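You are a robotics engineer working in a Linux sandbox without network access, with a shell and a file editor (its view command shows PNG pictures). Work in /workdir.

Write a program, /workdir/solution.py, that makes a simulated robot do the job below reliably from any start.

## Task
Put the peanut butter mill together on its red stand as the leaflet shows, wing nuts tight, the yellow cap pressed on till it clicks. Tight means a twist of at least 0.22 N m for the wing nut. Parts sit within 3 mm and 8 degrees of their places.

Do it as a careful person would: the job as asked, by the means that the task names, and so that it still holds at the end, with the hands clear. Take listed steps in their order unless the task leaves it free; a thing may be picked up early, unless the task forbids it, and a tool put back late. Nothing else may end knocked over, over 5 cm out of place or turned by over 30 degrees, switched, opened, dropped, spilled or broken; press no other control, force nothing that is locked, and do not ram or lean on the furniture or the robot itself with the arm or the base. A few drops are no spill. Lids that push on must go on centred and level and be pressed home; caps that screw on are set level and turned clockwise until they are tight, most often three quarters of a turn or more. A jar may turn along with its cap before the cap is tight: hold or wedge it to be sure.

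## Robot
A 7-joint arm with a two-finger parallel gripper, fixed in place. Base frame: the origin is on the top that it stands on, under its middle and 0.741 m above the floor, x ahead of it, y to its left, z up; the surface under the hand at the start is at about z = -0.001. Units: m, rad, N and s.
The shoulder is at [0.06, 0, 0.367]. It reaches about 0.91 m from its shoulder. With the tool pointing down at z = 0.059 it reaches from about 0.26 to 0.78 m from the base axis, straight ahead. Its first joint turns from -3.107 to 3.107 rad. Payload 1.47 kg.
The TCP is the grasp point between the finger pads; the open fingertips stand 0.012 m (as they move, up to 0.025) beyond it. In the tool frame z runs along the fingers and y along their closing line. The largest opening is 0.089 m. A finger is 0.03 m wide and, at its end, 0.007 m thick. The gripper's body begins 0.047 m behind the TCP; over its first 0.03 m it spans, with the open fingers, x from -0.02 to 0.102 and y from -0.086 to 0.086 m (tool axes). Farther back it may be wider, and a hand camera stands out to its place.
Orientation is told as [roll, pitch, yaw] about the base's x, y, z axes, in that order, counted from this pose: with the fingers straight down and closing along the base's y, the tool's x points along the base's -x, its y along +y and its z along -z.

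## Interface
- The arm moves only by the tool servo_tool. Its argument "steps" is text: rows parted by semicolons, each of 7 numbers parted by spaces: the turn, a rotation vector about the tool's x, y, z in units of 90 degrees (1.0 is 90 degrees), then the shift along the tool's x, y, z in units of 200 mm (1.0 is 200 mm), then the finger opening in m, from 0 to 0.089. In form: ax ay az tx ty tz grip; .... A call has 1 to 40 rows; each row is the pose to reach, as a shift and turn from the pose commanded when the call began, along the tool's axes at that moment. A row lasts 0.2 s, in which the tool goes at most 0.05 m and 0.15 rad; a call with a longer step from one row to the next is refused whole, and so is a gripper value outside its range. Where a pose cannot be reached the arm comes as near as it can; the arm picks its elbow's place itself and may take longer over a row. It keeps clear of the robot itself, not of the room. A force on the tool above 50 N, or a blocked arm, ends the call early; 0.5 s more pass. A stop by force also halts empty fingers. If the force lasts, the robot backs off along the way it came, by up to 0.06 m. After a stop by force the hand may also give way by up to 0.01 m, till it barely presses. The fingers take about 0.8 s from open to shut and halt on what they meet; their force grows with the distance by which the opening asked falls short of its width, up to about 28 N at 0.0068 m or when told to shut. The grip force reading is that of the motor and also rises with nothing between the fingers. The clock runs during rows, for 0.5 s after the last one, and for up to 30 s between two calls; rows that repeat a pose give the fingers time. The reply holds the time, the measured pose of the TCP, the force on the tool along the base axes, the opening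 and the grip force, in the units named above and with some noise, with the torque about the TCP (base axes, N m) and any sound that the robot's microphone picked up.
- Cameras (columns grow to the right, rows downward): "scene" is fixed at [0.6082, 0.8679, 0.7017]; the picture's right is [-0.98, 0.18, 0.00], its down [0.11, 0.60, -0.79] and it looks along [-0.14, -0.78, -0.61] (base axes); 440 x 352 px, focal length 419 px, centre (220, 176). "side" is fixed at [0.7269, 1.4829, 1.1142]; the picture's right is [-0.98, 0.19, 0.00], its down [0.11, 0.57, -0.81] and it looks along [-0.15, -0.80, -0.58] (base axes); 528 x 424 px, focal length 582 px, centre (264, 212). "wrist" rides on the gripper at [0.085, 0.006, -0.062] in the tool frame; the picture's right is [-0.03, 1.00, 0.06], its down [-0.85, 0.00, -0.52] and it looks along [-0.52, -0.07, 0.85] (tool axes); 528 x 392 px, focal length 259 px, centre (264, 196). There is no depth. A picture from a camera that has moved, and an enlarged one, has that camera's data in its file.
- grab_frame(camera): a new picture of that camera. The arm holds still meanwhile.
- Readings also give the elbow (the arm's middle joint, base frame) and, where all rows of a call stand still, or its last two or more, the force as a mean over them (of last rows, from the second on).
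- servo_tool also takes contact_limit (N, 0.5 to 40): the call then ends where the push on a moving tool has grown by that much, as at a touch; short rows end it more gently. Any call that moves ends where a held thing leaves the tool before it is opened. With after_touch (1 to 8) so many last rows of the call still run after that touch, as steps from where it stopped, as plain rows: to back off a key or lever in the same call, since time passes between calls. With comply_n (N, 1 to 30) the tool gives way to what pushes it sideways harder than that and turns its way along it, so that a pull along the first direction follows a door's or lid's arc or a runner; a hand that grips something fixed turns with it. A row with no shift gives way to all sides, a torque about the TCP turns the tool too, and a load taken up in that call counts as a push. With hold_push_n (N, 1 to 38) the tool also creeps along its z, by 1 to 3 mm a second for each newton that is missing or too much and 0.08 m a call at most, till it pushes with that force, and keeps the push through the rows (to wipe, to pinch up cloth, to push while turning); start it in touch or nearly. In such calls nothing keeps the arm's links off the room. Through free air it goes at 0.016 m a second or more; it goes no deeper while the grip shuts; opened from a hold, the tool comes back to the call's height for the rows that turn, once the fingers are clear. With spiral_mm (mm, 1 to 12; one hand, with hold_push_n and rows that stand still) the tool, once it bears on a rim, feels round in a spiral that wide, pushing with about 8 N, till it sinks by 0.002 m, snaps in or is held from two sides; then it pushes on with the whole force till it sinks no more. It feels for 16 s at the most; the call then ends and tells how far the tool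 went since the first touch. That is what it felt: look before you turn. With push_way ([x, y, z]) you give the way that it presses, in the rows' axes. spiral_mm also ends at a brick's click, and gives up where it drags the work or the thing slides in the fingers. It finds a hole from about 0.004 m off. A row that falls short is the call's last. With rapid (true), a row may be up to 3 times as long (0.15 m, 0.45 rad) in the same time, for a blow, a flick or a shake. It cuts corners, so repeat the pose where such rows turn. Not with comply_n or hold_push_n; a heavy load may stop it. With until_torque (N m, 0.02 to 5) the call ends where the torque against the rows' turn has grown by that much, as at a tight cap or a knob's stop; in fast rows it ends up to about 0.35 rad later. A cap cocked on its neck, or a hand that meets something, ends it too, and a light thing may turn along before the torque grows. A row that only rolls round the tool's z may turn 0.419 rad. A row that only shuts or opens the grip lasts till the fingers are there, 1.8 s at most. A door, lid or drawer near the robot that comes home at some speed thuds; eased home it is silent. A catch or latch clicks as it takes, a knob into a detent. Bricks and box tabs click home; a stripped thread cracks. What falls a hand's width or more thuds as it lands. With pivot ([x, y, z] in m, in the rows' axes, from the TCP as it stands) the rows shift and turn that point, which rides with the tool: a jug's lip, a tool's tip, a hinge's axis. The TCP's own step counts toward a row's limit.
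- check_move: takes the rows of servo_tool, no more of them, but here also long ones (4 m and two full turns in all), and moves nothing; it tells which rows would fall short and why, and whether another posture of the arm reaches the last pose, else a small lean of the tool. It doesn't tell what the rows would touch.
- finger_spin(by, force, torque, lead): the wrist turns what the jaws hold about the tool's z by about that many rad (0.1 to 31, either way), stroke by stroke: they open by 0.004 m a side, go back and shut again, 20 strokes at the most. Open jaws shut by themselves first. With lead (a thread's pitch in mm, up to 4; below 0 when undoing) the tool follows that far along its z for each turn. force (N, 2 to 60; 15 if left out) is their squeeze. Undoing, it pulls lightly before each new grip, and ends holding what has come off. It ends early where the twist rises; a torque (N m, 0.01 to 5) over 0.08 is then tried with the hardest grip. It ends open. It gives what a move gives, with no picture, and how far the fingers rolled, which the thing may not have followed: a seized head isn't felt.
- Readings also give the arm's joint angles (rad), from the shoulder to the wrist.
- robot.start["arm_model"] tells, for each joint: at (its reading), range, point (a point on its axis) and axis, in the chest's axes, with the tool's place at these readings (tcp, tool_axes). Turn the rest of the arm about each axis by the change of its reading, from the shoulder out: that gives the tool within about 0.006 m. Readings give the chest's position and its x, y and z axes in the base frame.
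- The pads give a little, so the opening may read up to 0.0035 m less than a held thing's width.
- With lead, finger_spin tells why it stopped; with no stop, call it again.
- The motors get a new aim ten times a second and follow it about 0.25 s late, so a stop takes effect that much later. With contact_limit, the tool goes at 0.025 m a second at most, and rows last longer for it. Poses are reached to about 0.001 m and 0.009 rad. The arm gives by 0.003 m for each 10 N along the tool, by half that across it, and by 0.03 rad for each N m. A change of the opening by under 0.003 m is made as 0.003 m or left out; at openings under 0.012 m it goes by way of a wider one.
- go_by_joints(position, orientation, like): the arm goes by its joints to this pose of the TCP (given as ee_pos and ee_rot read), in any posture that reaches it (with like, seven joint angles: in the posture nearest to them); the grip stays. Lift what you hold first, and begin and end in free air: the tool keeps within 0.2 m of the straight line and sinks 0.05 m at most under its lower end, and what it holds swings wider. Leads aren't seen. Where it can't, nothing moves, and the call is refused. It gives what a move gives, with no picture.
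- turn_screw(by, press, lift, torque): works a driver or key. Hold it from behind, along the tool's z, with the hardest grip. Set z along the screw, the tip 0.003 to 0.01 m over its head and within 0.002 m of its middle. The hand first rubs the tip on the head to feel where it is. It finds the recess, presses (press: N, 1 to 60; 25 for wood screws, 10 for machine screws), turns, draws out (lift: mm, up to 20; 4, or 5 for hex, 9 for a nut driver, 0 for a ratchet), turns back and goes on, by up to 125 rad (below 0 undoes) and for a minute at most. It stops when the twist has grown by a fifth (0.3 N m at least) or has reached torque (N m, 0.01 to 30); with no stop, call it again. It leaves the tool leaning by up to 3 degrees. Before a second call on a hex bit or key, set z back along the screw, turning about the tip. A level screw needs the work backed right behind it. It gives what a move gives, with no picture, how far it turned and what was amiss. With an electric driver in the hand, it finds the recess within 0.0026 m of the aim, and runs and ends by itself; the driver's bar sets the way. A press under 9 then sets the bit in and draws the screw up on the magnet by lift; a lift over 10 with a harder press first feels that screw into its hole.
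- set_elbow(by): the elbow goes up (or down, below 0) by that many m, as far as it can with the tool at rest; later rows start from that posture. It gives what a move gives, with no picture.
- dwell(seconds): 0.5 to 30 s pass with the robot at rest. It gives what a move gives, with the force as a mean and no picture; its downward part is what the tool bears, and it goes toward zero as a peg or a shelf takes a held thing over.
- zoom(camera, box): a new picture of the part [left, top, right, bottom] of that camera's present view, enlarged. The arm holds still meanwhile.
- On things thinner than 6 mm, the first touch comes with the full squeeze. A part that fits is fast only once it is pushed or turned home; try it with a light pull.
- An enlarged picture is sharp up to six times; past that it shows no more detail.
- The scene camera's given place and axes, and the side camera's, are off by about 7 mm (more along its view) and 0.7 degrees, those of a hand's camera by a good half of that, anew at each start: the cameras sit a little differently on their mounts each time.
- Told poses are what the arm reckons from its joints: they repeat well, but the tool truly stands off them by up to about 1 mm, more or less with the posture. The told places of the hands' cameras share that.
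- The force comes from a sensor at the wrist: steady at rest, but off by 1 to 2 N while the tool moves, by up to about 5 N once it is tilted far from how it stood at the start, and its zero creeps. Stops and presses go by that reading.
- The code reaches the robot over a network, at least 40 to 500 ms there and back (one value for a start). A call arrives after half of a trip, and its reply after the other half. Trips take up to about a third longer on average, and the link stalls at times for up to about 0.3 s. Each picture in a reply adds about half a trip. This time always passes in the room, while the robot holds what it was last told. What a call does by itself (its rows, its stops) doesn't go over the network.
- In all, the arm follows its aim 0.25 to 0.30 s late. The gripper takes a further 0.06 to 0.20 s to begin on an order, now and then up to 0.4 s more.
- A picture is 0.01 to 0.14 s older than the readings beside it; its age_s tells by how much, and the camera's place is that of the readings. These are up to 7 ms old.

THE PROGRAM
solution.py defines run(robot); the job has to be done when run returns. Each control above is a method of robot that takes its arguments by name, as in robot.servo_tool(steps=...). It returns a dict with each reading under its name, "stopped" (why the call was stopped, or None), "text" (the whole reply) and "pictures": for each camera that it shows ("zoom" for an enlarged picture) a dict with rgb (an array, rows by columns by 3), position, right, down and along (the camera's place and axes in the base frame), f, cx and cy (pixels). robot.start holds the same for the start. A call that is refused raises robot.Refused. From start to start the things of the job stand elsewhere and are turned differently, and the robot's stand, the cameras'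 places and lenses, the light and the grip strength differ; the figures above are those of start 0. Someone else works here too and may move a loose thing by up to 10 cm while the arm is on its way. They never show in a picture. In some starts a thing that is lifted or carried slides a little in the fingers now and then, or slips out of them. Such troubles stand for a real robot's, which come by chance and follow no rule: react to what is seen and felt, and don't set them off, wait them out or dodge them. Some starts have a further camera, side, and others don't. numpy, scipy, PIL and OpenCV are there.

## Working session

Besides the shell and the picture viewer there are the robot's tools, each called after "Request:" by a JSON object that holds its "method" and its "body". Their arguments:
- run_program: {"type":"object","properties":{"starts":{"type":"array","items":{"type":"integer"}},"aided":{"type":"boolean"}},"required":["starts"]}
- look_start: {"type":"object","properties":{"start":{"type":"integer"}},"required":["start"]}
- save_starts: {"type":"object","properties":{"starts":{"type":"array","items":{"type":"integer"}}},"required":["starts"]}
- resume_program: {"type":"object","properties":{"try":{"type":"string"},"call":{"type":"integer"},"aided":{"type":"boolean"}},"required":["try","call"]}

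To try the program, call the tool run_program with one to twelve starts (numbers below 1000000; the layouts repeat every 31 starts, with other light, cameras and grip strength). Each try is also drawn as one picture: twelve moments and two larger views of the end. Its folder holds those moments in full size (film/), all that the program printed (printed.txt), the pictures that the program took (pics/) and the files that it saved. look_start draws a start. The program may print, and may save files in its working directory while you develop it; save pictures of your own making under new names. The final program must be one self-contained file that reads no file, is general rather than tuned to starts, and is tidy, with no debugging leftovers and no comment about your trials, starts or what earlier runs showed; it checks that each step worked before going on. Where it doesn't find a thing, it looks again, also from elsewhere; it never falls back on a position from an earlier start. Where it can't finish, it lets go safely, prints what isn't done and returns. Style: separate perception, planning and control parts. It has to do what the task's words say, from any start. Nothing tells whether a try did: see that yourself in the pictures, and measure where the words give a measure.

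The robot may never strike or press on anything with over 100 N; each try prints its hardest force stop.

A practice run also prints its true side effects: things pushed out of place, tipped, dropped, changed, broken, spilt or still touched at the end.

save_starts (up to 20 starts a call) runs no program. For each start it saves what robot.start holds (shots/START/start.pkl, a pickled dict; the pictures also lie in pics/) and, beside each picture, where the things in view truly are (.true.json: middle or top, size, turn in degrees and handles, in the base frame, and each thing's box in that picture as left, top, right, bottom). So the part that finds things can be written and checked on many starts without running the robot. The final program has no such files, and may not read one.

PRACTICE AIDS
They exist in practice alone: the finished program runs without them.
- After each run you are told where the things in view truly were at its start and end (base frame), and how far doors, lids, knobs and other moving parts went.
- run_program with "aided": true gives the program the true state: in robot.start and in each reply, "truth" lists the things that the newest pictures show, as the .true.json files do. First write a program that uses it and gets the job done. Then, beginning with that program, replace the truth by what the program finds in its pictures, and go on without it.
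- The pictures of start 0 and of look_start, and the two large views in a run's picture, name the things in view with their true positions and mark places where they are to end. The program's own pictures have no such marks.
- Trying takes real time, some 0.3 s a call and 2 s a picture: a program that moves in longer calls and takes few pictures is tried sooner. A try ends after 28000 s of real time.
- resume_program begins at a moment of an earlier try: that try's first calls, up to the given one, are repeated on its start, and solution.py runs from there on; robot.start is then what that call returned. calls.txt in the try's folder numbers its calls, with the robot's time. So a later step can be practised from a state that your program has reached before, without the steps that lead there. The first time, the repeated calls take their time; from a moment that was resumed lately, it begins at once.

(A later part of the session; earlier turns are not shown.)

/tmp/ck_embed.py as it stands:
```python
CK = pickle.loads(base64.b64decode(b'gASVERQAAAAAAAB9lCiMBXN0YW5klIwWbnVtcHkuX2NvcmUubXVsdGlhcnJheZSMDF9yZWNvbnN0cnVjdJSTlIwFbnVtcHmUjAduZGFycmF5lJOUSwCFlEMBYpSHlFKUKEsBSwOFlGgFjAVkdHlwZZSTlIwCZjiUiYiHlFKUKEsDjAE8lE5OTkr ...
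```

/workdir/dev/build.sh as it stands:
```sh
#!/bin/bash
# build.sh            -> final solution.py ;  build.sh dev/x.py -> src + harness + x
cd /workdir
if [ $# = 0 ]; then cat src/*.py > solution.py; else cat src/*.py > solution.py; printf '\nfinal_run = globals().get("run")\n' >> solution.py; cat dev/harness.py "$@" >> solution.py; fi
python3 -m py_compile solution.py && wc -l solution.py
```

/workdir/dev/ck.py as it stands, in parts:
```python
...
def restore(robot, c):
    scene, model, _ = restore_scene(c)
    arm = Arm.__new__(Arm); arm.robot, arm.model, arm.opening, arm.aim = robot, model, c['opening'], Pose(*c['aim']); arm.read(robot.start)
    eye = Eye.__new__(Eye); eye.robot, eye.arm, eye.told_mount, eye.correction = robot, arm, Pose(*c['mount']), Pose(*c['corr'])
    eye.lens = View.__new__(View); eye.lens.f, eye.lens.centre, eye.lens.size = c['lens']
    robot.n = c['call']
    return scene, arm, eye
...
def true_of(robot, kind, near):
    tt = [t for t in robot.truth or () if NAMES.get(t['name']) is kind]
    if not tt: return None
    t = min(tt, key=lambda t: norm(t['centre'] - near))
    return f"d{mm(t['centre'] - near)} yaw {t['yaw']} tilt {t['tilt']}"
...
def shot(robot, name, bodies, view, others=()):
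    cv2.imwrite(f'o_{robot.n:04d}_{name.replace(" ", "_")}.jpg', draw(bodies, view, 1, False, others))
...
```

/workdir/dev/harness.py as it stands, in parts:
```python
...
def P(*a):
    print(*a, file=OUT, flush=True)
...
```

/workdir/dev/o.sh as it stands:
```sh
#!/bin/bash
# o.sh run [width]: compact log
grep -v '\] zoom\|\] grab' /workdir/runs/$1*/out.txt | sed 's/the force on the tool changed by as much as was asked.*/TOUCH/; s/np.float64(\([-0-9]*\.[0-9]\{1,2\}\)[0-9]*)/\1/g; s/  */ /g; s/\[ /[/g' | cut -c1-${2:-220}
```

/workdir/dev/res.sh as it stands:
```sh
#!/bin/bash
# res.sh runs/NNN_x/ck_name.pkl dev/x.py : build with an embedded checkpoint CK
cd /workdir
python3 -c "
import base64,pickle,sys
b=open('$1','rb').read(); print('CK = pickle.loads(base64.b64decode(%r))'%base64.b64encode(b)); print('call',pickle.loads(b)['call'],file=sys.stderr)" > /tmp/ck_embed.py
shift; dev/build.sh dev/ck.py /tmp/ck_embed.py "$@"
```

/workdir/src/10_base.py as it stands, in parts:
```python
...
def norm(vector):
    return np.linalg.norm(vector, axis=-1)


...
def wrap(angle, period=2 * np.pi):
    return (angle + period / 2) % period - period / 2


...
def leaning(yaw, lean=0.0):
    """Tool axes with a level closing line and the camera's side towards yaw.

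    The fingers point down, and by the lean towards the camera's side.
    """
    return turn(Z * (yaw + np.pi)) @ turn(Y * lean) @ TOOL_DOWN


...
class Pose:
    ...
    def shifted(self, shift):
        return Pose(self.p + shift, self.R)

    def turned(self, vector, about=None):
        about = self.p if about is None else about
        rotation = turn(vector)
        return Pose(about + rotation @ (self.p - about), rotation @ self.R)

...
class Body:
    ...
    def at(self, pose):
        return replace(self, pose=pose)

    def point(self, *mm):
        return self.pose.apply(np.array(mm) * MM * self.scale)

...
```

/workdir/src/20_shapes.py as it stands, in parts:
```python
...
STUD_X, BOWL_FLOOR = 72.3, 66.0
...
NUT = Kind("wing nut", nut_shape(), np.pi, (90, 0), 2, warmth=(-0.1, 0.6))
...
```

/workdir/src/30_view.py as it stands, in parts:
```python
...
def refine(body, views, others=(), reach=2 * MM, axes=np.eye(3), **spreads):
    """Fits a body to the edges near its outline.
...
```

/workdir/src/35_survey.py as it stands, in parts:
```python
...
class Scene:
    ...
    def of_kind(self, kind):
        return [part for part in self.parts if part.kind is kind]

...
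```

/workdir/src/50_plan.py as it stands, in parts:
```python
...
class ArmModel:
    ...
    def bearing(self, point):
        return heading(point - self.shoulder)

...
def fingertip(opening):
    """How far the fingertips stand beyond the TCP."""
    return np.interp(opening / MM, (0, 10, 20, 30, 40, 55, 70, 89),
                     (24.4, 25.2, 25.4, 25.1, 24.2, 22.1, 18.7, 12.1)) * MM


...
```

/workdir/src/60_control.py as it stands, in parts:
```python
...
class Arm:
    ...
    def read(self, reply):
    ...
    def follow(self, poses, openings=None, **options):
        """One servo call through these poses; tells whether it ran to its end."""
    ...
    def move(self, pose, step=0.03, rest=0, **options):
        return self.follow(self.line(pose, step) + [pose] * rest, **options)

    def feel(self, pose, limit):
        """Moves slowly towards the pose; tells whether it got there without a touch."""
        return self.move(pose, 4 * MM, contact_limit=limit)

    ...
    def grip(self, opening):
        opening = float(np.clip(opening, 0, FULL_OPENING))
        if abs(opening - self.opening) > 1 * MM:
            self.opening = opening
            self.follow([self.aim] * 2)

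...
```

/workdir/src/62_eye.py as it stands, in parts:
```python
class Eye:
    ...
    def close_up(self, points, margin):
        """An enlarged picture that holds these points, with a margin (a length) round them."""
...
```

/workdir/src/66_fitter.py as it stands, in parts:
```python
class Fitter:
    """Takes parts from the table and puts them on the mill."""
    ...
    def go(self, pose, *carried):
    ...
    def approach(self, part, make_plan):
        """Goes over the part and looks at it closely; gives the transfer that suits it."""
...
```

View /workdir/v/a.png

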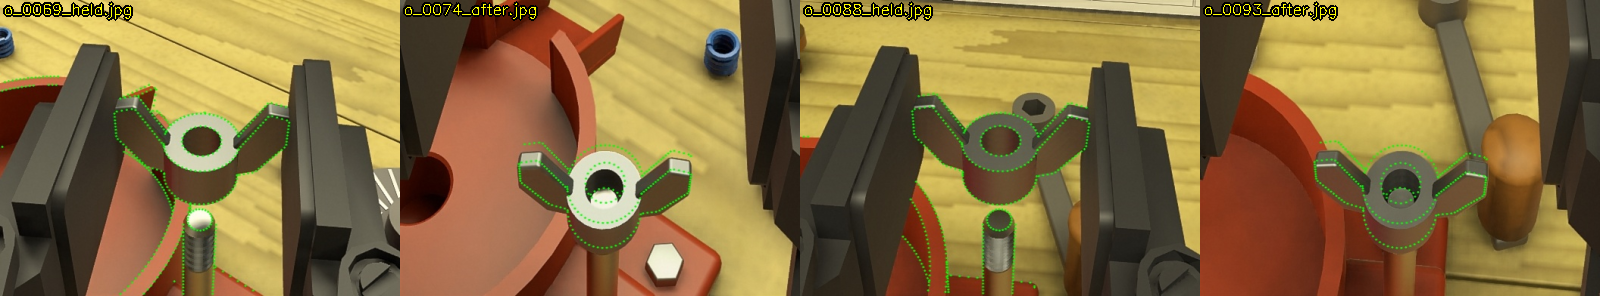

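```bash
cd /workdir
cat > dev/e12.py <<'E'
def main(robot):
    scene, arm, eye = restore(robot, CK); F = Fitter(arm, eye, scene); pl = F.planner
    for k, part in enumerate(scene.of_kind(NUT)):
        t = min([t for t in robot.start['truth'] if t['name'] == 'wing nut'], key=lambda t: norm(t['centre'] - part.body.middle)); P('=== nut', t['centre'], t['yaw'])
        part.body = part.body.at(Pose(scene.stand.point((2 * k - 1) * STUD_X, 0, 131.2), part.body.pose.R)); ref = part.body.middle
        def grasp():
            b = arm.model.bearing(ref); yaw = b + 1.2 + wrap(part.body.pose.yaw - b - 1.2, np.pi)
            return Pose(part.body.point(0, 0, 13) + fingertip(.004) * Z, leaning(yaw))
        arm.grip(.014); F.go(grasp().shifted(.05 * Z))
        v = eye.close_up(part.body.skin, .01); part.body = refine(part.body, [v], [scene.stand], x=.001, y=.001, yaw=.2); shot(robot, 'nut', [part.body], v)
        g = grasp(); arm.move(g.shifted(.012 * Z)); arm.feel(g, 4); arm.grip(0); P(true_of(robot, NUT, ref))
        if k == 0:
            for lead in (1.25, 2.5):
                arm.read(robot.finger_spin(by=6.3, lead=lead, torque=0.3)); P(true_of(robot, NUT, ref), arm.joints); eye.close_up(ref, .03)
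            arm.aim = arm.tool; arm.opening = arm.width
        else:
            for stroke in range(9):
                a = arm.aim; y0 = arm.tool.yaw
                done = not arm.follow([a.turned(-Z * np.pi * (i + 1) / 12) for i in range(12)], until_torque=.1); P(true_of(robot, NUT, ref), np.degrees(wrap(arm.tool.yaw - y0)))
                if done: break
                arm.grip(.014); b = arm.aim.shifted(.013 * Z)
                arm.follow([b] + [b.turned(Z * np.pi * (i + 1) / 8) for i in range(8)] + [b.turned(Z * np.pi)])
                arm.feel(arm.aim.shifted(-.02 * Z), 3); arm.move(arm.aim.shifted(.002 * Z)); arm.grip(0)
            for i in range(6):
                if not done or abs(arm.torque[2]) > .3: break
                arm.follow([arm.aim.turned(-Z * .04)] * 3); P(true_of(robot, NUT, ref))
            arm.grip(.014)
        arm.move(arm.aim.shifted(.06 * Z)); eye.close_up(ref, .03); P(true_of(robot, NUT, ref))
E
dev/res.sh runs/016_start13/ck_n1.pkl dev/e12.py
```

```text
1779 solution.pycall 94
```

Request:
{"method": "resume_program", "body": {"try": "016_start13", "call": 94, "aided": true}}

```text
start 13: the program ran to its end; ended at 388 s after 76 calls; force stops 0; side effects: none; picture: runs/017_start13/film.png
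truly, at the start (base frame, m): brass bush middle [0.44, 0.456, 0.014], turned 126.0 degrees; white thrust ring middle [0.504, 0.39, 0.003], turned -4.0 degrees; mill spindle middle [0.313, 0.255, 0.08], turned 118.0 degrees; toothed grinding plate middle [0.429, 0.146, 0.009], turned -142.0 degrees; feed worm middle [0.412, 0.253, 0.03], turned 18.0 degrees; red upper plate middle [0.74, 0.311, 0.011], turned 2.0 degrees; black spacer middle [0.679, 0.051, 0.008], turned 90.0 degrees; blue spring middle [0.699, 0.168, 0.007], turned -81.0 degrees; black spacer middle [0.569, 0.19, 0.008], turned 59.0 degrees; blue spring middle [0.495, 0.14, 0.007], turned 149.0 degrees; steel hopper middle [0.295, 0.384, 0.027], turned -172.0 degrees; mill crank middle [0.615, 0.382, 0.028], turned -70.0 degrees; wing nut middle [0.413, 0.024, 0.007], turned -157.0 degrees; wing nut middle [0.494, 0.451, 0.007], turned 178.0 degrees; yellow end cap middle [0.185, 0.196, 0.007], turned -134.0 degrees; spindle block middle [0.313, 0.255, 0.019], turned -22.0 degrees
truly, at the end (base frame, m): brass bush middle [0.44, 0.456, 0.014], turned 126.0 degrees; white thrust ring middle [0.504, 0.39, 0.003], turned -4.0 degrees; mill spindle middle [0.313, 0.255, 0.08], turned 118.0 degrees; toothed grinding plate middle [0.429, 0.146, 0.009], turned -142.0 degrees; feed worm middle [0.412, 0.253, 0.03], turned 18.0 degrees; red upper plate middle [0.74, 0.311, 0.011], turned 2.0 degrees; black spacer middle [0.679, 0.051, 0.008], turned 90.0 degrees; blue spring middle [0.699, 0.168, 0.007], turned -81.0 degrees; black spacer middle [0.569, 0.19, 0.008], turned 59.0 degrees; blue spring middle [0.495, 0.14, 0.007], turned 149.0 degrees; steel hopper middle [0.295, 0.384, 0.027], turned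 -172.0 degrees; mill crank middle [0.615, 0.382, 0.028], turned -70.0 degrees; wing nut middle [0.463, 0.27, 0.134], turned -149.0 degrees; wing nut middle [0.601, 0.275, 0.129], turned 4.0 degrees; yellow end cap middle [0.185, 0.196, 0.007], turned -134.0 degrees; spindle block middle [0.313, 0.255, 0.019], turned -22.0 degrees
calls 170 real 205 cpu 2 sim 387.7
```

```bash
cd /workdir && dev/o.sh 017 330 | grep -v 'go_by t' | grep -v 'w 1[34].[0-9] 0.[0-9] $' | sed 's/; the commanded.*//'
```

```text
=== nut [0.463, 0.27, 0.135] 33.0
 [101] servo t172 [463. 270.5 162.1] F [-0.5 0.2 0.3] M [0.04 -0.04 0.02] w 3.5 25.5 
d[0.2 -0.1 -0.1] yaw 33.0 tilt 0
 [102] finge t192 {'by': 6.3, 'lead': 1.25, 'torque': 0.3} [463.2 270.3 161.1] F [-0.4 0.4 -0.3] M [-0.06 -0.05 0.01] w 12.8 0.0 fingers rolled: 6.301 | strokes: 3
d[0.2 -0.1 -1.1] yaw -148.0 tilt 0 [1.03 0.34 -0.45 2.17 0.23 0.68 3. ]
 [104] finge t227 {'by': 6.3, 'lead': 2.5, 'torque': 0.3} [463.1 270.2 159.8] F [-0.4 0.2 0. ] M [-0.04 -0.04 0.01] w 12.8 0.0 fingers rolled: 6.301 | strokes: 3
d[0.2 -0.1 -1.1] yaw -149.0 tilt 0 [1.06 0.35 -0.47 2.17 0.26 0.68 3.01]
 [106] servo t229 [463.1 269.7 220. ] F [-0.4 0.3 -0.1] M [-0.04 -0.04 0.02] w 12.8 0.0 
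d[0.2 -0.1 -1.1] yaw -149.0 tilt 0
=== nut [0.601, 0.275, 0.135] -176.0
 [108] servo t230 [462.9 270. 219.5] F [-0.6 0.1 0. ] M [-0.02 -0.08 0.01] w 12.8 0.0 
 [111] servo t240 [600.8 275.7 174.1] F [-0.2 -0.1 0.6] M [0.01 -0.01 0.02] w 12.8 0.1 
 [112] servo t242 {'contact_limit': 4} [600.3 275.6 161.7] F [-0.3 0.1 0.4] M [-0.02 -0.02 0.02] w 12.8 0.0 
 [113] servo t244 [600.3 275.6 161.7] F [-0.1 0.2 0.5] M [-0.03 -0.01 0.02] w 3.5 25.7 
d[0.3 -0.4 -0.1] yaw -176.0 tilt 0
 [114] servo t249 {'until_torque': 0.1} [600.8 275.6 160.9] F [0.3 0.2 0. ] M [0.02 -0.15 -0.01] w 3.5 26.0 
d[0.3 -0.4 -1.1] yaw 4.0 tilt 0 179.86206921086918
 [117] servo t256 {'contact_limit': 3} [600.5 275.7 158.9] F [-0.1 0.4 0.8] M [-0.03 -0.02 0.01] w 13.9 0.1 stopped in row 5: TOUCH
 [119] servo t259 [600.4 275.8 160.8] F [-0.4 -0.1 -0.1] M [0.01 -0.06 -0.01] w 3.5 25.5 
 [120] servo t265 {'until_torque': 0.1} [600.9 275.6 160.2] F [1. 0.7 -2.5] M [-0.02 -0.07 0.01] w 3.5 26.1 
d[0.3 -0.4 -2.1] yaw -176.0 tilt 0 -179.62226877351307
 [123] servo t272 {'contact_limit': 3} [600.8 275.8 158.1] F [-0.2 -0.1 0.4] M [0.04 -0.05 0. ] w 13.9 0.2 stopped in row 5: TOUCH
 [125] servo t275 [600.3 275.8 160.1] F [-0.3 0.5 -0.1] M [-0.01 -0.04 -0.01] w 3.5 25.6 
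 [126] servo t281 {'until_torque': 0.1} [600.5 275.5 159.5] F [0.7 0.4 0. ] M [0.02 -0.06 0. ] w 3.5 26.2 
d[0.3 -0.4 -2.1] yaw 4.0 tilt 0 -179.9087476710785
 [129] servo t288 {'contact_limit': 3} [600.6 275.5 157.9] F [-0.4 0.7 0.6] M [-0.05 -0.01 0.01] w 13.9 0.0 stopped in row 5: TOUCH
 [131] servo t291 [600.7 275.8 159.3] F [-0.2 0.6 0.2] M [-0.04 -0.04 -0.01] w 4.1 25.9 
 [132] servo t296 {'until_torque': 0.1} [600.4 275.4 159. ] F [1.1 1.1 -2.5] M [-0.06 -0.06 0.01] w 4.1 26.0 
d[0.3 -0.4 -3.1] yaw -176.0 tilt 0 -179.79415611205232
 [135] servo t303 {'contact_limit': 3} [600.8 275.6 157. ] F [-0.4 0.9 0.3] M [-0.08 -0.04 0. ] w 13.9 0.1 stopped in row 5: TOUCH
 [137] servo t306 [600.9 275.8 159.2] F [0.1 1.3 -0.3] M [-0.02 -0.01 0. ] w 3.5 26.1 
 [138] servo t311 {'until_torque': 0.1} [600.2 275.5 158.4] F [1.1 1.2 -0.1] M [-0.06 -0.04 0. ] w 4.1 25.6 
d[0.3 -0.4 -3.1] yaw 4.0 tilt 0 -179.96604345059157
 [141] servo t319 {'contact_limit': 3} [600.8 275.3 156.6] F [-0.2 0.2 0.7] M [-0.06 0.02 0. ] w 13.9 0.7 stopped in row 5: TOUCH
 [143] servo t322 [600.7 275.8 158.3] F [-0.2 0.7 -0.3] M [-0.11 -0.01 -0.03] w 4.1 25.6 
 [144] servo t327 {'until_torque': 0.1} [600.2 275.6 157.8] F [1.1 0.8 -2.3] M [0. -0.09 -0.02] w 3.5 26.3 
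d[0.3 -0.4 -4.1] yaw -176.0 tilt 0 -179.79415611205232
 [147] servo t335 {'contact_limit': 3} [600.7 275.6 155.8] F [-0.4 0.5 0.8] M [-0.07 -0.04 0. ] w 13.9 0.0 stopped in row 5: TOUCH
 [149] servo t338 [600.8 275.7 157.8] F [-0.2 0.4 0.2] M [-0.05 -0.02 -0.02] w 3.5 25.7 
 [150] servo t343 {'until_torque': 0.1} [600.3 275.8 157. ] F [1.5 1.1 0. ] M [-0.07 -0.03 0. ] w 4.1 26.6 
d[0.3 -0.4 -5.1] yaw 4.0 tilt 0 -179.79415611205232
 [153] servo t350 {'contact_limit': 3} [600.5 275.8 155.5] F [0. 0.4 0.7] M [-0.04 -0.04 0. ] w 13.9 0.1 stopped in row 5: TOUCH
 [155] servo t353 [600.5 275.6 157.1] F [-0.2 0.1 -0.2] M [-0.05 0. -0.03] w 4.1 26.0 
 [156] servo t359 {'until_torque': 0.1} [600.5 275.6 156.5] F [0.2 0.7 -0.1] M [-0.11 -0.04 0.01] w 4.1 25.7 
d[0.3 -0.4 -5.1] yaw -176.0 tilt 0 -179.7368603325392
 [159] servo t366 {'contact_limit': 3} [600.7 275.8 154.6] F [-0.8 0.3 0.7] M [-0.02 -0.06 0. ] w 13.9 0.0 stopped in row 5: TOUCH
 [161] servo t369 [600.8 275.8 156.7] F [-0.2 0.4 -0.3] M [-0.01 -0.03 -0.02] w 3.5 26.1 
 [162] servo t374 {'until_torque': 0.1} [600.1 275.7 156.1] F [0.9 0.8 -0.4] M [-0.03 -0.1 0. ] w 4.1 26.1 
d[0.3 -0.4 -6.1] yaw 4.0 tilt 0 179.80477343135613
 [165] servo t382 {'contact_limit': 3} [600.8 275.7 154.1] F [-0.6 0.3 0.4] M [-0.04 -0.04 0. ] w 13.9 0.2 stopped in row 5: TOUCH
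 [167] servo t385 [600.8 275.6 156. ] F [-0.4 0.3 -0.5] M [-0.03 -0.05 0.01] w 3.5 25.8 
d[0.3 -0.4 -6.1] yaw 4.0 tilt 0
```

```bash
cd /workdir && ls && ls dev src && wc -l src/*.py && cat src/10_base.py src/20_shapes.py
```

```text
__pycache__
dev
pics
runs
shots
solution.py
src
start0
v
dev:
build.sh
cal.py
ck.py
e1.py
e10.py
e11.py
e12.py
e2.py
e3.py
e4.py
e5.py
e6.py
e7.py
e8.py
e9.py
harness.py
lib0.py
meas.py
meas2.py
mont.py
o.sh
off.py
plot.py
res.sh
rv.py
slips.py
summ.py
sv.py
t1.py
t10.py
t11.py
t12.py
t13.py
t14.py
t15.py
t16.py
t17.py
t18.py
t2.py
t3.py
t4.py
t5.py
t6.py
t7.py
t8.py
t9.py
truth.pkl

src:
10_base.py
20_shapes.py
30_view.py
35_survey.py
37_inhand.py
50_plan.py
52_grasp.py
60_control.py
62_eye.py
64_scout.py
66_fitter.py
  311 src/10_base.py
  109 src/20_shapes.py
  229 src/30_view.py
  287 src/35_survey.py
   25 src/37_inhand.py
  180 src/50_plan.py
  235 src/52_grasp.py
   98 src/60_control.py
   41 src/62_eye.py
   86 src/64_scout.py
   66 src/66_fitter.py
 1667 total
"""Assembles the peanut butter mill on its red stand.

Parts of this file, in order: geometry, the shapes of the things, perception,
planning, control, and the job itself.
"""
import itertools
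from dataclasses import dataclass, field, replace
from functools import lru_cache

import cv2
import numpy as np
from scipy.ndimage import distance_transform_edt
from scipy.optimize import least_squares
from scipy.spatial import cKDTree
from scipy.spatial.transform import Rotation

MM = 0.001
X, Y, Z = np.eye(3)
TOOL_DOWN = np.diag([-1.0, 1.0, -1.0])


# =============================================================================
# Geometry
# =============================================================================

def turn(vector):
    """The rotation matrix of a rotation vector."""
    return cv2.Rodrigues(np.asarray(vector, float))[0]


def turn_vector(matrix):
    return Rotation.from_matrix(matrix).as_rotvec()


def norm(vector):
    return np.linalg.norm(vector, axis=-1)


def unit(vector):
    return vector / np.maximum(norm(vector), 1e-12)[..., None]


def wrap(angle, period=2 * np.pi):
    return (angle + period / 2) % period - period / 2


def heading(vector):
    return np.arctan2(vector[1], vector[0])


def towards(angle):
    """The level unit vector(s) with that heading."""
    return np.stack([np.cos(angle), np.sin(angle), np.zeros_like(angle)], -1)


def between(a, b):
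    """The shortest rotation that takes the unit vector a to b."""
    axis = np.cross(a, b)
    return turn(unit(axis) * np.arctan2(norm(axis), a @ b))


def leaning(yaw, lean=0.0):
    """Tool axes with a level closing line and the camera's side towards yaw.

    The fingers point down, and by the lean towards the camera's side.
    """
    return turn(Z * (yaw + np.pi)) @ turn(Y * lean) @ TOOL_DOWN


def circle(count, period=2 * np.pi):
    return np.arange(count) * period / count


@dataclass(frozen=True, eq=False)
class Pose:
    p: np.ndarray = field(default_factory=lambda: np.zeros(3))
    R: np.ndarray = field(default_factory=lambda: np.eye(3))

    def __matmul__(self, other):
        return Pose(self.p + self.R @ other.p, self.R @ other.R)

    def inverse(self):
        return Pose(-self.R.T @ self.p, self.R.T)

    def apply(self, points):
        return points @ self.R.T + self.p

    def local(self, points):
        return (points - self.p) @ self.R

    def shifted(self, shift):
        return Pose(self.p + shift, self.R)

    def turned(self, vector, about=None):
        about = self.p if about is None else about
        rotation = turn(vector)
        return Pose(about + rotation @ (self.p - about), rotation @ self.R)

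    def blend(self, other, share):
        return Pose(self.p + share * (other.p - self.p),
                    self.R @ turn(share * turn_vector(self.R.T @ other.R)))

    def apart(self, other):
        """Distance and angle to another pose."""
        return norm(other.p - self.p), norm(turn_vector(self.R.T @ other.R))

    @property
    def yaw(self):
        return heading(self.R[:, 0])

    @property
    def tilt(self):
        return np.arccos(np.clip(self.R[2, 2], -1, 1))


@dataclass
class Solid:
    """A convex piece of a shape, or a convex hole in it."""
    normals: np.ndarray
    offsets: np.ndarray
    creases: np.ndarray
    tangents: np.ndarray
    skin: np.ndarray
    hole: bool = False
    lathe: tuple = None

    def depth(self, points):
        return (self.offsets - points @ self.normals.T).min(-1)

    def span(self, starts, rays):
        """Where each ray enters and leaves, as shares of its length."""
        slack = 0.05 * MM if self.hole else -0.05 * MM
        rate = rays @ self.normals.T
        rate[np.abs(rate) < 1e-12] = 1e-12
        share = (self.offsets + slack - starts @ self.normals.T) / rate
        return (np.where(rate < 0, share, -np.inf).max(1),
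                np.where(rate > 0, share, np.inf).min(1))


def spaced(length, step, least=1):
    """Evenly spread shares between 0 and 1, about a step apart on that length."""
    count = max(least, int(round(length / step)))
    return (np.arange(count) + 0.5) / count


def cone(r0, z0, z1, r1=None, at=(0, 0), hole=False, sharp=(True, True), step=1.5):
    """A cylinder or a cut cone about z (mm); sharp tells which of its rims are edges."""
    r1 = r0 if r1 is None else r1
    middle, slope = np.array([*at, 0.0]), (r1 - r0) / (z1 - z0)
    sides = 48 if max(r0, r1) > 20 else 24
    fit = 1.0 if hole else np.cos(np.pi / sides)
    normals = towards(np.arange(sides) * 2 * np.pi / sides) - slope * fit * Z
    offsets = normals @ middle + fit * (r0 - slope * z0)
    creases, tangents, skin = [np.zeros((0, 3))], [np.zeros((0, 3))], []
    for radius, z, is_edge in zip((r0, r1), (z0, z1), sharp):
        if is_edge:
            out = towards(2 * np.pi * spaced(2 * np.pi * radius, step, 24))
            creases.append(middle + radius * out + z * Z)
            tangents.append(np.cross(Z, out))
    outline = np.array([(0, z0), (r0, z0), (r1, z1), (0, z1)], float)
    for a, b in zip(outline, outline[1:]):
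        for radius, z in np.linspace(a, b, int(norm(b - a) / 4) + 2):
            skin.append(middle + z * Z
                        + radius * towards(2 * np.pi * spaced(2 * np.pi * radius, 4)))
    length = norm(normals)
    return Solid(np.vstack([normals / length[:, None], Z, -Z]),
                 np.r_[offsets / length, z1, -z0] * MM, np.vstack(creases) * MM,
                 np.vstack(tangents), np.vstack(skin) * MM, hole,
                 None if hole else (middle * MM, r0 * MM, slope, z0 * MM, z1 * MM, step * MM))


def prism(corners, z0, z1, frame=Pose(), hole=False, sharp=True, step=1.5):
    """A convex polygon (mm, anticlockwise) drawn out along the z of its frame (mm)."""
    corners = np.c_[np.array(corners, float), np.zeros(len(corners))]
    sides = np.roll(corners, -1, 0) - corners
    normals = np.vstack([unit(np.cross(sides, Z)), Z, -Z])
    offsets = np.r_[(normals[:-2] * corners).sum(1), z1, -z0]
    lines = [(c + z * Z, s) for c, s in zip(corners, sides) for z in (z0, z1)]
    lines += [(c + z0 * Z, (z1 - z0) * Z) for c in corners if z1 - z0 > 5]
    creases = [a + spaced(norm(s), step)[:, None] * s for a, s in lines]
    tangents = [np.tile(unit(s), (len(c), 1)) for c, (_, s) in zip(creases, lines)]
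    gap = max(4.0, step)
    skin = creases + [c + z * Z + np.linspace(0, 1, int(norm(s) / gap) + 2)[:, None] * s
                      for c, s in zip(corners, sides)
                      for z in np.linspace(z0, z1, int((z1 - z0) / gap) + 2)]
    low, high = corners.min(0), corners.max(0)
    face = np.array(list(itertools.product(np.arange(low[0], high[0], gap),
                                           np.arange(low[1], high[1], gap), (z0, z1))))
    skin.append(face[(face @ normals[:-2].T < offsets[:-2]).all(1)])
    normals = normals @ frame.R.T
    shown = slice(None if sharp else 0)
    return Solid(normals, (offsets + normals @ frame.p) * MM,
                 frame.apply(np.vstack(creases))[shown] * MM,
                 np.vstack(tangents)[shown] @ frame.R.T, frame.apply(np.vstack(skin)) * MM, hole)


def box(x0, x1, y0, y1, z0, z1, **options):
    return prism([(x0, y0), (x1, y0), (x1, y1), (x0, y1)], z0, z1, **options)


def hexagon(flats, z0, z1, **options):
    """A hexagonal prism with that width across its flats, two of them facing along x."""
    corners = towards((np.arange(6) + 0.5) * np.pi / 3)[:, :2] * flats / np.sqrt(3)
    return prism(corners, z0, z1, **options)


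class Shape:
    """A union of convex solids, less its holes."""

    def __init__(self, *solids):
        self.pieces = [s for s in solids if not s.hole]
        self.holes = [s for s in solids if s.hole]
        creases = np.vstack([s.creases for s in solids])
        real = self.on_surface(creases)
        self.creases = creases[real]
        self.tangents = np.vstack([s.tangents for s in solids])[real]
        skin = np.vstack([s.skin for s in solids])
        backed = np.maximum(self.depth(skin + 0.5 * MM * Z), self.depth(skin - 0.5 * MM * Z)) > -0.3 * MM
        skin = skin[self.on_surface(skin) & backed]
        self.low, self.high = skin.min(0), skin.max(0)
        self.skin = skin[np.unique(np.round(skin / (2 * MM)), axis=0, return_index=True)[1]]
        self.middle = (self.low + self.high) / 2
        self.radius = norm(skin - self.middle).max()

    def depth(self, points):
        """How far inside the points lie; below 0 outside."""
        depth = np.max([s.depth(points) for s in self.pieces], 0)
        for hole in self.holes:
            depth = np.minimum(depth, -hole.depth(points))
        return depth

    def on_surface(self, points):
        return np.abs(self.depth(points)) < 0.2 * MM

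    def edges(self, eye):
        """Points and tangents of the creases and of the outline as seen from the eye."""
        points, tangents = [np.zeros((0, 3))], [np.zeros((0, 3))]
        for middle, r0, slope, z0, z1, step in (s.lathe for s in self.pieces if s.lathe):
            away = eye - middle
            cosine = (r0 + slope * (away[2] - z0)) / max(norm(away[:2]), 1e-9)
            if abs(cosine) > 0.97:
                continue
            for side in (-1, 1):
                out = towards(heading(away) + side * np.arccos(cosine))
                line = (slope * out + Z) * (z1 - z0)
                shares = spaced(norm(line), step)[:, None]
                points.append(middle + r0 * out + z0 * Z + shares * line)
                tangents.append(np.tile(unit(line), (len(shares), 1)))
        points, tangents = np.vstack(points), np.vstack(tangents)
        real = self.on_surface(points)
        return np.vstack([self.creases, points[real]]), np.vstack([self.tangents, tangents[real]])

    def hides(self, points, eye):
        """Which of the points this shape hides from the eye."""
        rays = eye - points
        first = 0.3 * MM / norm(rays)
        gaps = [hole.span(points, rays) for hole in self.holes]
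        hidden = np.zeros(len(points), bool)
        for piece in self.pieces:
            enter, leave = piece.span(points, rays)
            enter = np.maximum(enter, first)
            for start, end in gaps * min(len(gaps), 3):
                enter = np.where((start <= enter) & (enter < end), end, enter)
            hidden |= enter < np.minimum(leave, 1.0)
        return hidden


@dataclass(frozen=True, eq=False)
class Body:
    """A shape of some size at some pose."""
    shape: Shape
    pose: Pose
    scale: float = 1.0

    def at(self, pose):
        return replace(self, pose=pose)

    def point(self, *mm):
        return self.pose.apply(np.array(mm) * MM * self.scale)

    @property
    def middle(self):
        return self.pose.apply(self.shape.middle * self.scale)

    @property
    def radius(self):
        return self.shape.radius * self.scale

    @property
    def skin(self):
        return self.pose.apply(self.shape.skin * self.scale)

    def overlaps(self, other):
        if norm(self.middle - other.middle) > self.radius + other.radius:
            return False
        return any((b.shape.depth(b.pose.local(a.skin[::3]) / b.scale) > 2 * MM).sum() > 3
                   for a, b in ((self, other), (other, self))) or norm(self.middle - other.middle) < 8 * MM

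    def edges(self, eye):
        points, tangents = self.shape.edges(self.pose.local(eye) / self.scale)
        return self.pose.apply(points * self.scale), tangents @ self.pose.R.T

    def hides(self, points, eye):
        near = norm(np.cross(self.middle - eye, unit(points - eye))) < self.radius
        hidden = np.zeros(len(points), bool)
        if near.any():
            hidden[near] = self.shape.hides(self.pose.local(points[near]) / self.scale,
                                            self.pose.local(eye) / self.scale)
        return hidden


# =============================================================================
# The shapes of the things (mm, at full size; z up from each one's foot)
# =============================================================================

STUD_X, BOWL_FLOOR = 72.3, 66.0
ON_EDGE = Pose(R=turn(X * np.pi / 2))
SIDEWAYS = Pose(R=np.column_stack([Y, Z, X]))


def stand_shape():
    solids = [box(-83, 83, -60.5, 60.5, 0, 10, step=4), cone(32, 10, 59, 25, sharp=(0, 0), step=30),
              cone(57, 59, 96, sharp=(0, 1)), cone(52, 66, 96, hole=True),
              cone(10.4, 65, 66, 11.4, hole=True), cone(10.4, 35, 67, hole=True, sharp=(0, 0)),
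              box(-14.5, 14.5, -59, -42, 66, 99, hole=True, sharp=False),
              prism([(-86, 49), (-53, 60), (-54, 65.5), (-87, 53)], -15, 15, SIDEWAYS, sharp=False)]
    for side in (-1, 1):
        stud = (side * STUD_X, 0)
        solids += [box(*sorted((side * 54, side * 84.3)), -11, 11, 68, 80, step=4),
                   cone(4, 80, 135, at=stud, sharp=(0, 0)), cone(4, 135, 136, 3, at=stud, sharp=(0, 1)),
                   prism([(-86, 50), (-54, 61), (-58, 78.5), (-90.5, 67.5)],
                         *sorted((side * 14.5, side * 18)), SIDEWAYS, step=3)]
        solids += [cone(6, 10, 15, at=(side * 68.3, y), sharp=(0, 0), step=9) for y in (-45.6, 45.6)]
    return Shape(*solids)


def nut_shape():
    wing = np.array([(7.5, 2), (12.3, 3.8), (18.6, 12.6), (18.6, 20.3), (14.3, 21.6), (7.5, 9.6)])
    return Shape(cone(8.5, 0, 10.8, step=1), prism(wing, -2, 2, ON_EDGE, step=1),
                 prism(wing[::-1] * [-1, 1], -2, 2, ON_EDGE, step=1), cone(4.4, 0, 10.8, hole=True))


def upper_shape():
    solids = [cone(46, 0, 8.9), cone(26, 8.9, 25.4), cone(21.85, 0, 25.4, hole=True)]
    for side in (-1, 1):
        eye = (side * STUD_X, 0)
        solids += [box(*sorted((side * 44, side * 66)), -8.5, 8.5, 0.3, 8.4),
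                   cone(11.9, 0, 8.9, at=eye), cone(4.55, -1, 8.9, at=eye, hole=True)]
    return Shape(*solids)


def bore(radius, top):
    """A round hole with a bevel at its top."""
    return cone(radius, -1, top + 1, hole=True), cone(radius, top - 1, top, radius + 1.05, hole=True)


def hex_bore(top):
    return hexagon(12.7, -1, top, hole=True, step=0.8)


@dataclass(frozen=True, eq=False)
class Kind:
    """A kind of loose thing.

    It looks the same after a turn by period about its axis (0 if round). It may rest
    with any of the tilts (degrees about its x), the usual one first. Its lightness and
    warmth, as colour() gives them, lie within the given bounds.
    """
    name: str
    shape: Shape
    period: float
    tilts: tuple
    count: int = 1
    lightness: tuple = (-9, 9)
    warmth: tuple = (-9, 9)

    def resting(self, place, rotation, scale):
        """This thing with its middle over a place on a level surface."""
        body = Body(self.shape, Pose(R=rotation), scale)
        return body.at(body.pose.shifted(place - np.r_[body.middle[:2], body.skin[:, 2].min()]))


STAND = stand_shape()
LEAFLET = Shape(prism([(-95, 0), (96, 0), (53, 265.5)], -210, 210, SIDEWAYS, step=8))
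WALL = Shape(box(-1000, 1000, 110, 130, 0, 1000, step=30))
CAMERA_POST = np.array([-90, 165, 0]) * MM
ROBOT_BASE = Shape(box(-138, 137, -130, 218, 64, 100, step=6), cone(120, -10, 64, step=30),
                   cone(66, 100, 112, at=(60, 0), step=30), cone(55, 112, 300, at=(60, 0), step=30))

HEX = np.pi / 3
BUSH = Kind("brass bush", Shape(cone(10, 0, 21.7), cone(16, 21.7, 30.7), *bore(6.2, 30.7)),
            0, (0, 74.5, 180), warmth=(0.3, 9))
RING = Kind("white ring", Shape(cone(16, 0, 8), *bore(6.55, 8)), 0, (0, 90),
            lightness=(-0.2, 9), warmth=(-9, 0.35))
SPINDLE = Kind("spindle", Shape(cone(5.9, 0, 36), cone(11.7, 36, 41), hexagon(12, 41, 144.2, step=2.5),
                                cone(4.85, 144.2, 158.8, sharp=(0, 1)), cone(4.85, 158.8, 160.4, 3, sharp=(0, 1))),
               HEX, (93,))
BLOCK = Kind("spindle block", Shape(box(-37.5, 37.5, -37.5, 37.5, 0, 41, step=3)), np.pi / 2, (0,))
PLATE = Kind("toothed plate", Shape(cone(42, 0, 8.7), cone(14, 8.7, 21.2), hex_bore(21.2)), HEX, (0, 180))
WORM = Kind("feed worm", Shape(cone(10.5, 0, 66, sharp=(0, 1)), cone(16.5, 4, 38, sharp=(0, 0), step=40),
                               hex_bore(66)), HEX, (0, 90))
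SPACER = Kind("black spacer", Shape(cone(9, 0, 17.9), *bore(4.5, 17.9)), 0, (0, 90), 2,
              lightness=(-9, -0.3), warmth=(-0.05, 9))
UPPER = Kind("upper plate", upper_shape(), np.pi, (0, 180))
SPRING = Kind("blue spring", Shape(cone(6.5, 0, 2, 7.95, sharp=(0, 0), step=9), cone(7.95, 2, 14.4),
                                   cone(4.9, -1, 14.4, hole=True)), 0, (0, 90), 2, warmth=(-9, -0.1))
NUT = Kind("wing nut", nut_shape(), np.pi, (90, 0), 2, warmth=(-0.1, 0.6))
HOPPER = Kind("hopper", Shape(cone(21.3, 0, 11), cone(26.5, 11, 14.1), cone(21.3, 14, 16, sharp=(0, 0)),
                              cone(21.3, 16, 47, 50, sharp=(0, 0)), cone(50, 47, 59),
                              cone(18.3, -1, 17, hole=True, sharp=(0, 0)), cone(18.3, 16.3, 47.5, 47.5, hole=True),
                              cone(47.5, 47.5, 59, hole=True, sharp=(0, 1))), 0, (0, 58.6, 180))
CRANK = Kind("crank", Shape(cone(12.5, 0, 20), hex_bore(20), box(9, 110, -7.3, 7.3, 0, 7, step=2.5),
                            cone(11, 7, 53, 12.3, at=(103, 0), sharp=(0, 1), step=2.5),
                            cone(12.3, 53, 60, 5, at=(103, 0), sharp=(0, 0), step=9)), 2 * np.pi, (0, 90, -90))
CAP = Kind("yellow cap", Shape(cone(11.45, 0, 13), cone(11.45, 13, 16, 8.5, sharp=(0, 1)),
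                               cone(5, 0, 12.5, hole=True)),
           0, (0, 90, 180), lightness=(-0.2, 9), warmth=(0.3, 9))
KINDS = (UPPER, HOPPER, PLATE, BLOCK, SPINDLE, CRANK, WORM, BUSH, RING, NUT, CAP, SPACER, SPRING)
```

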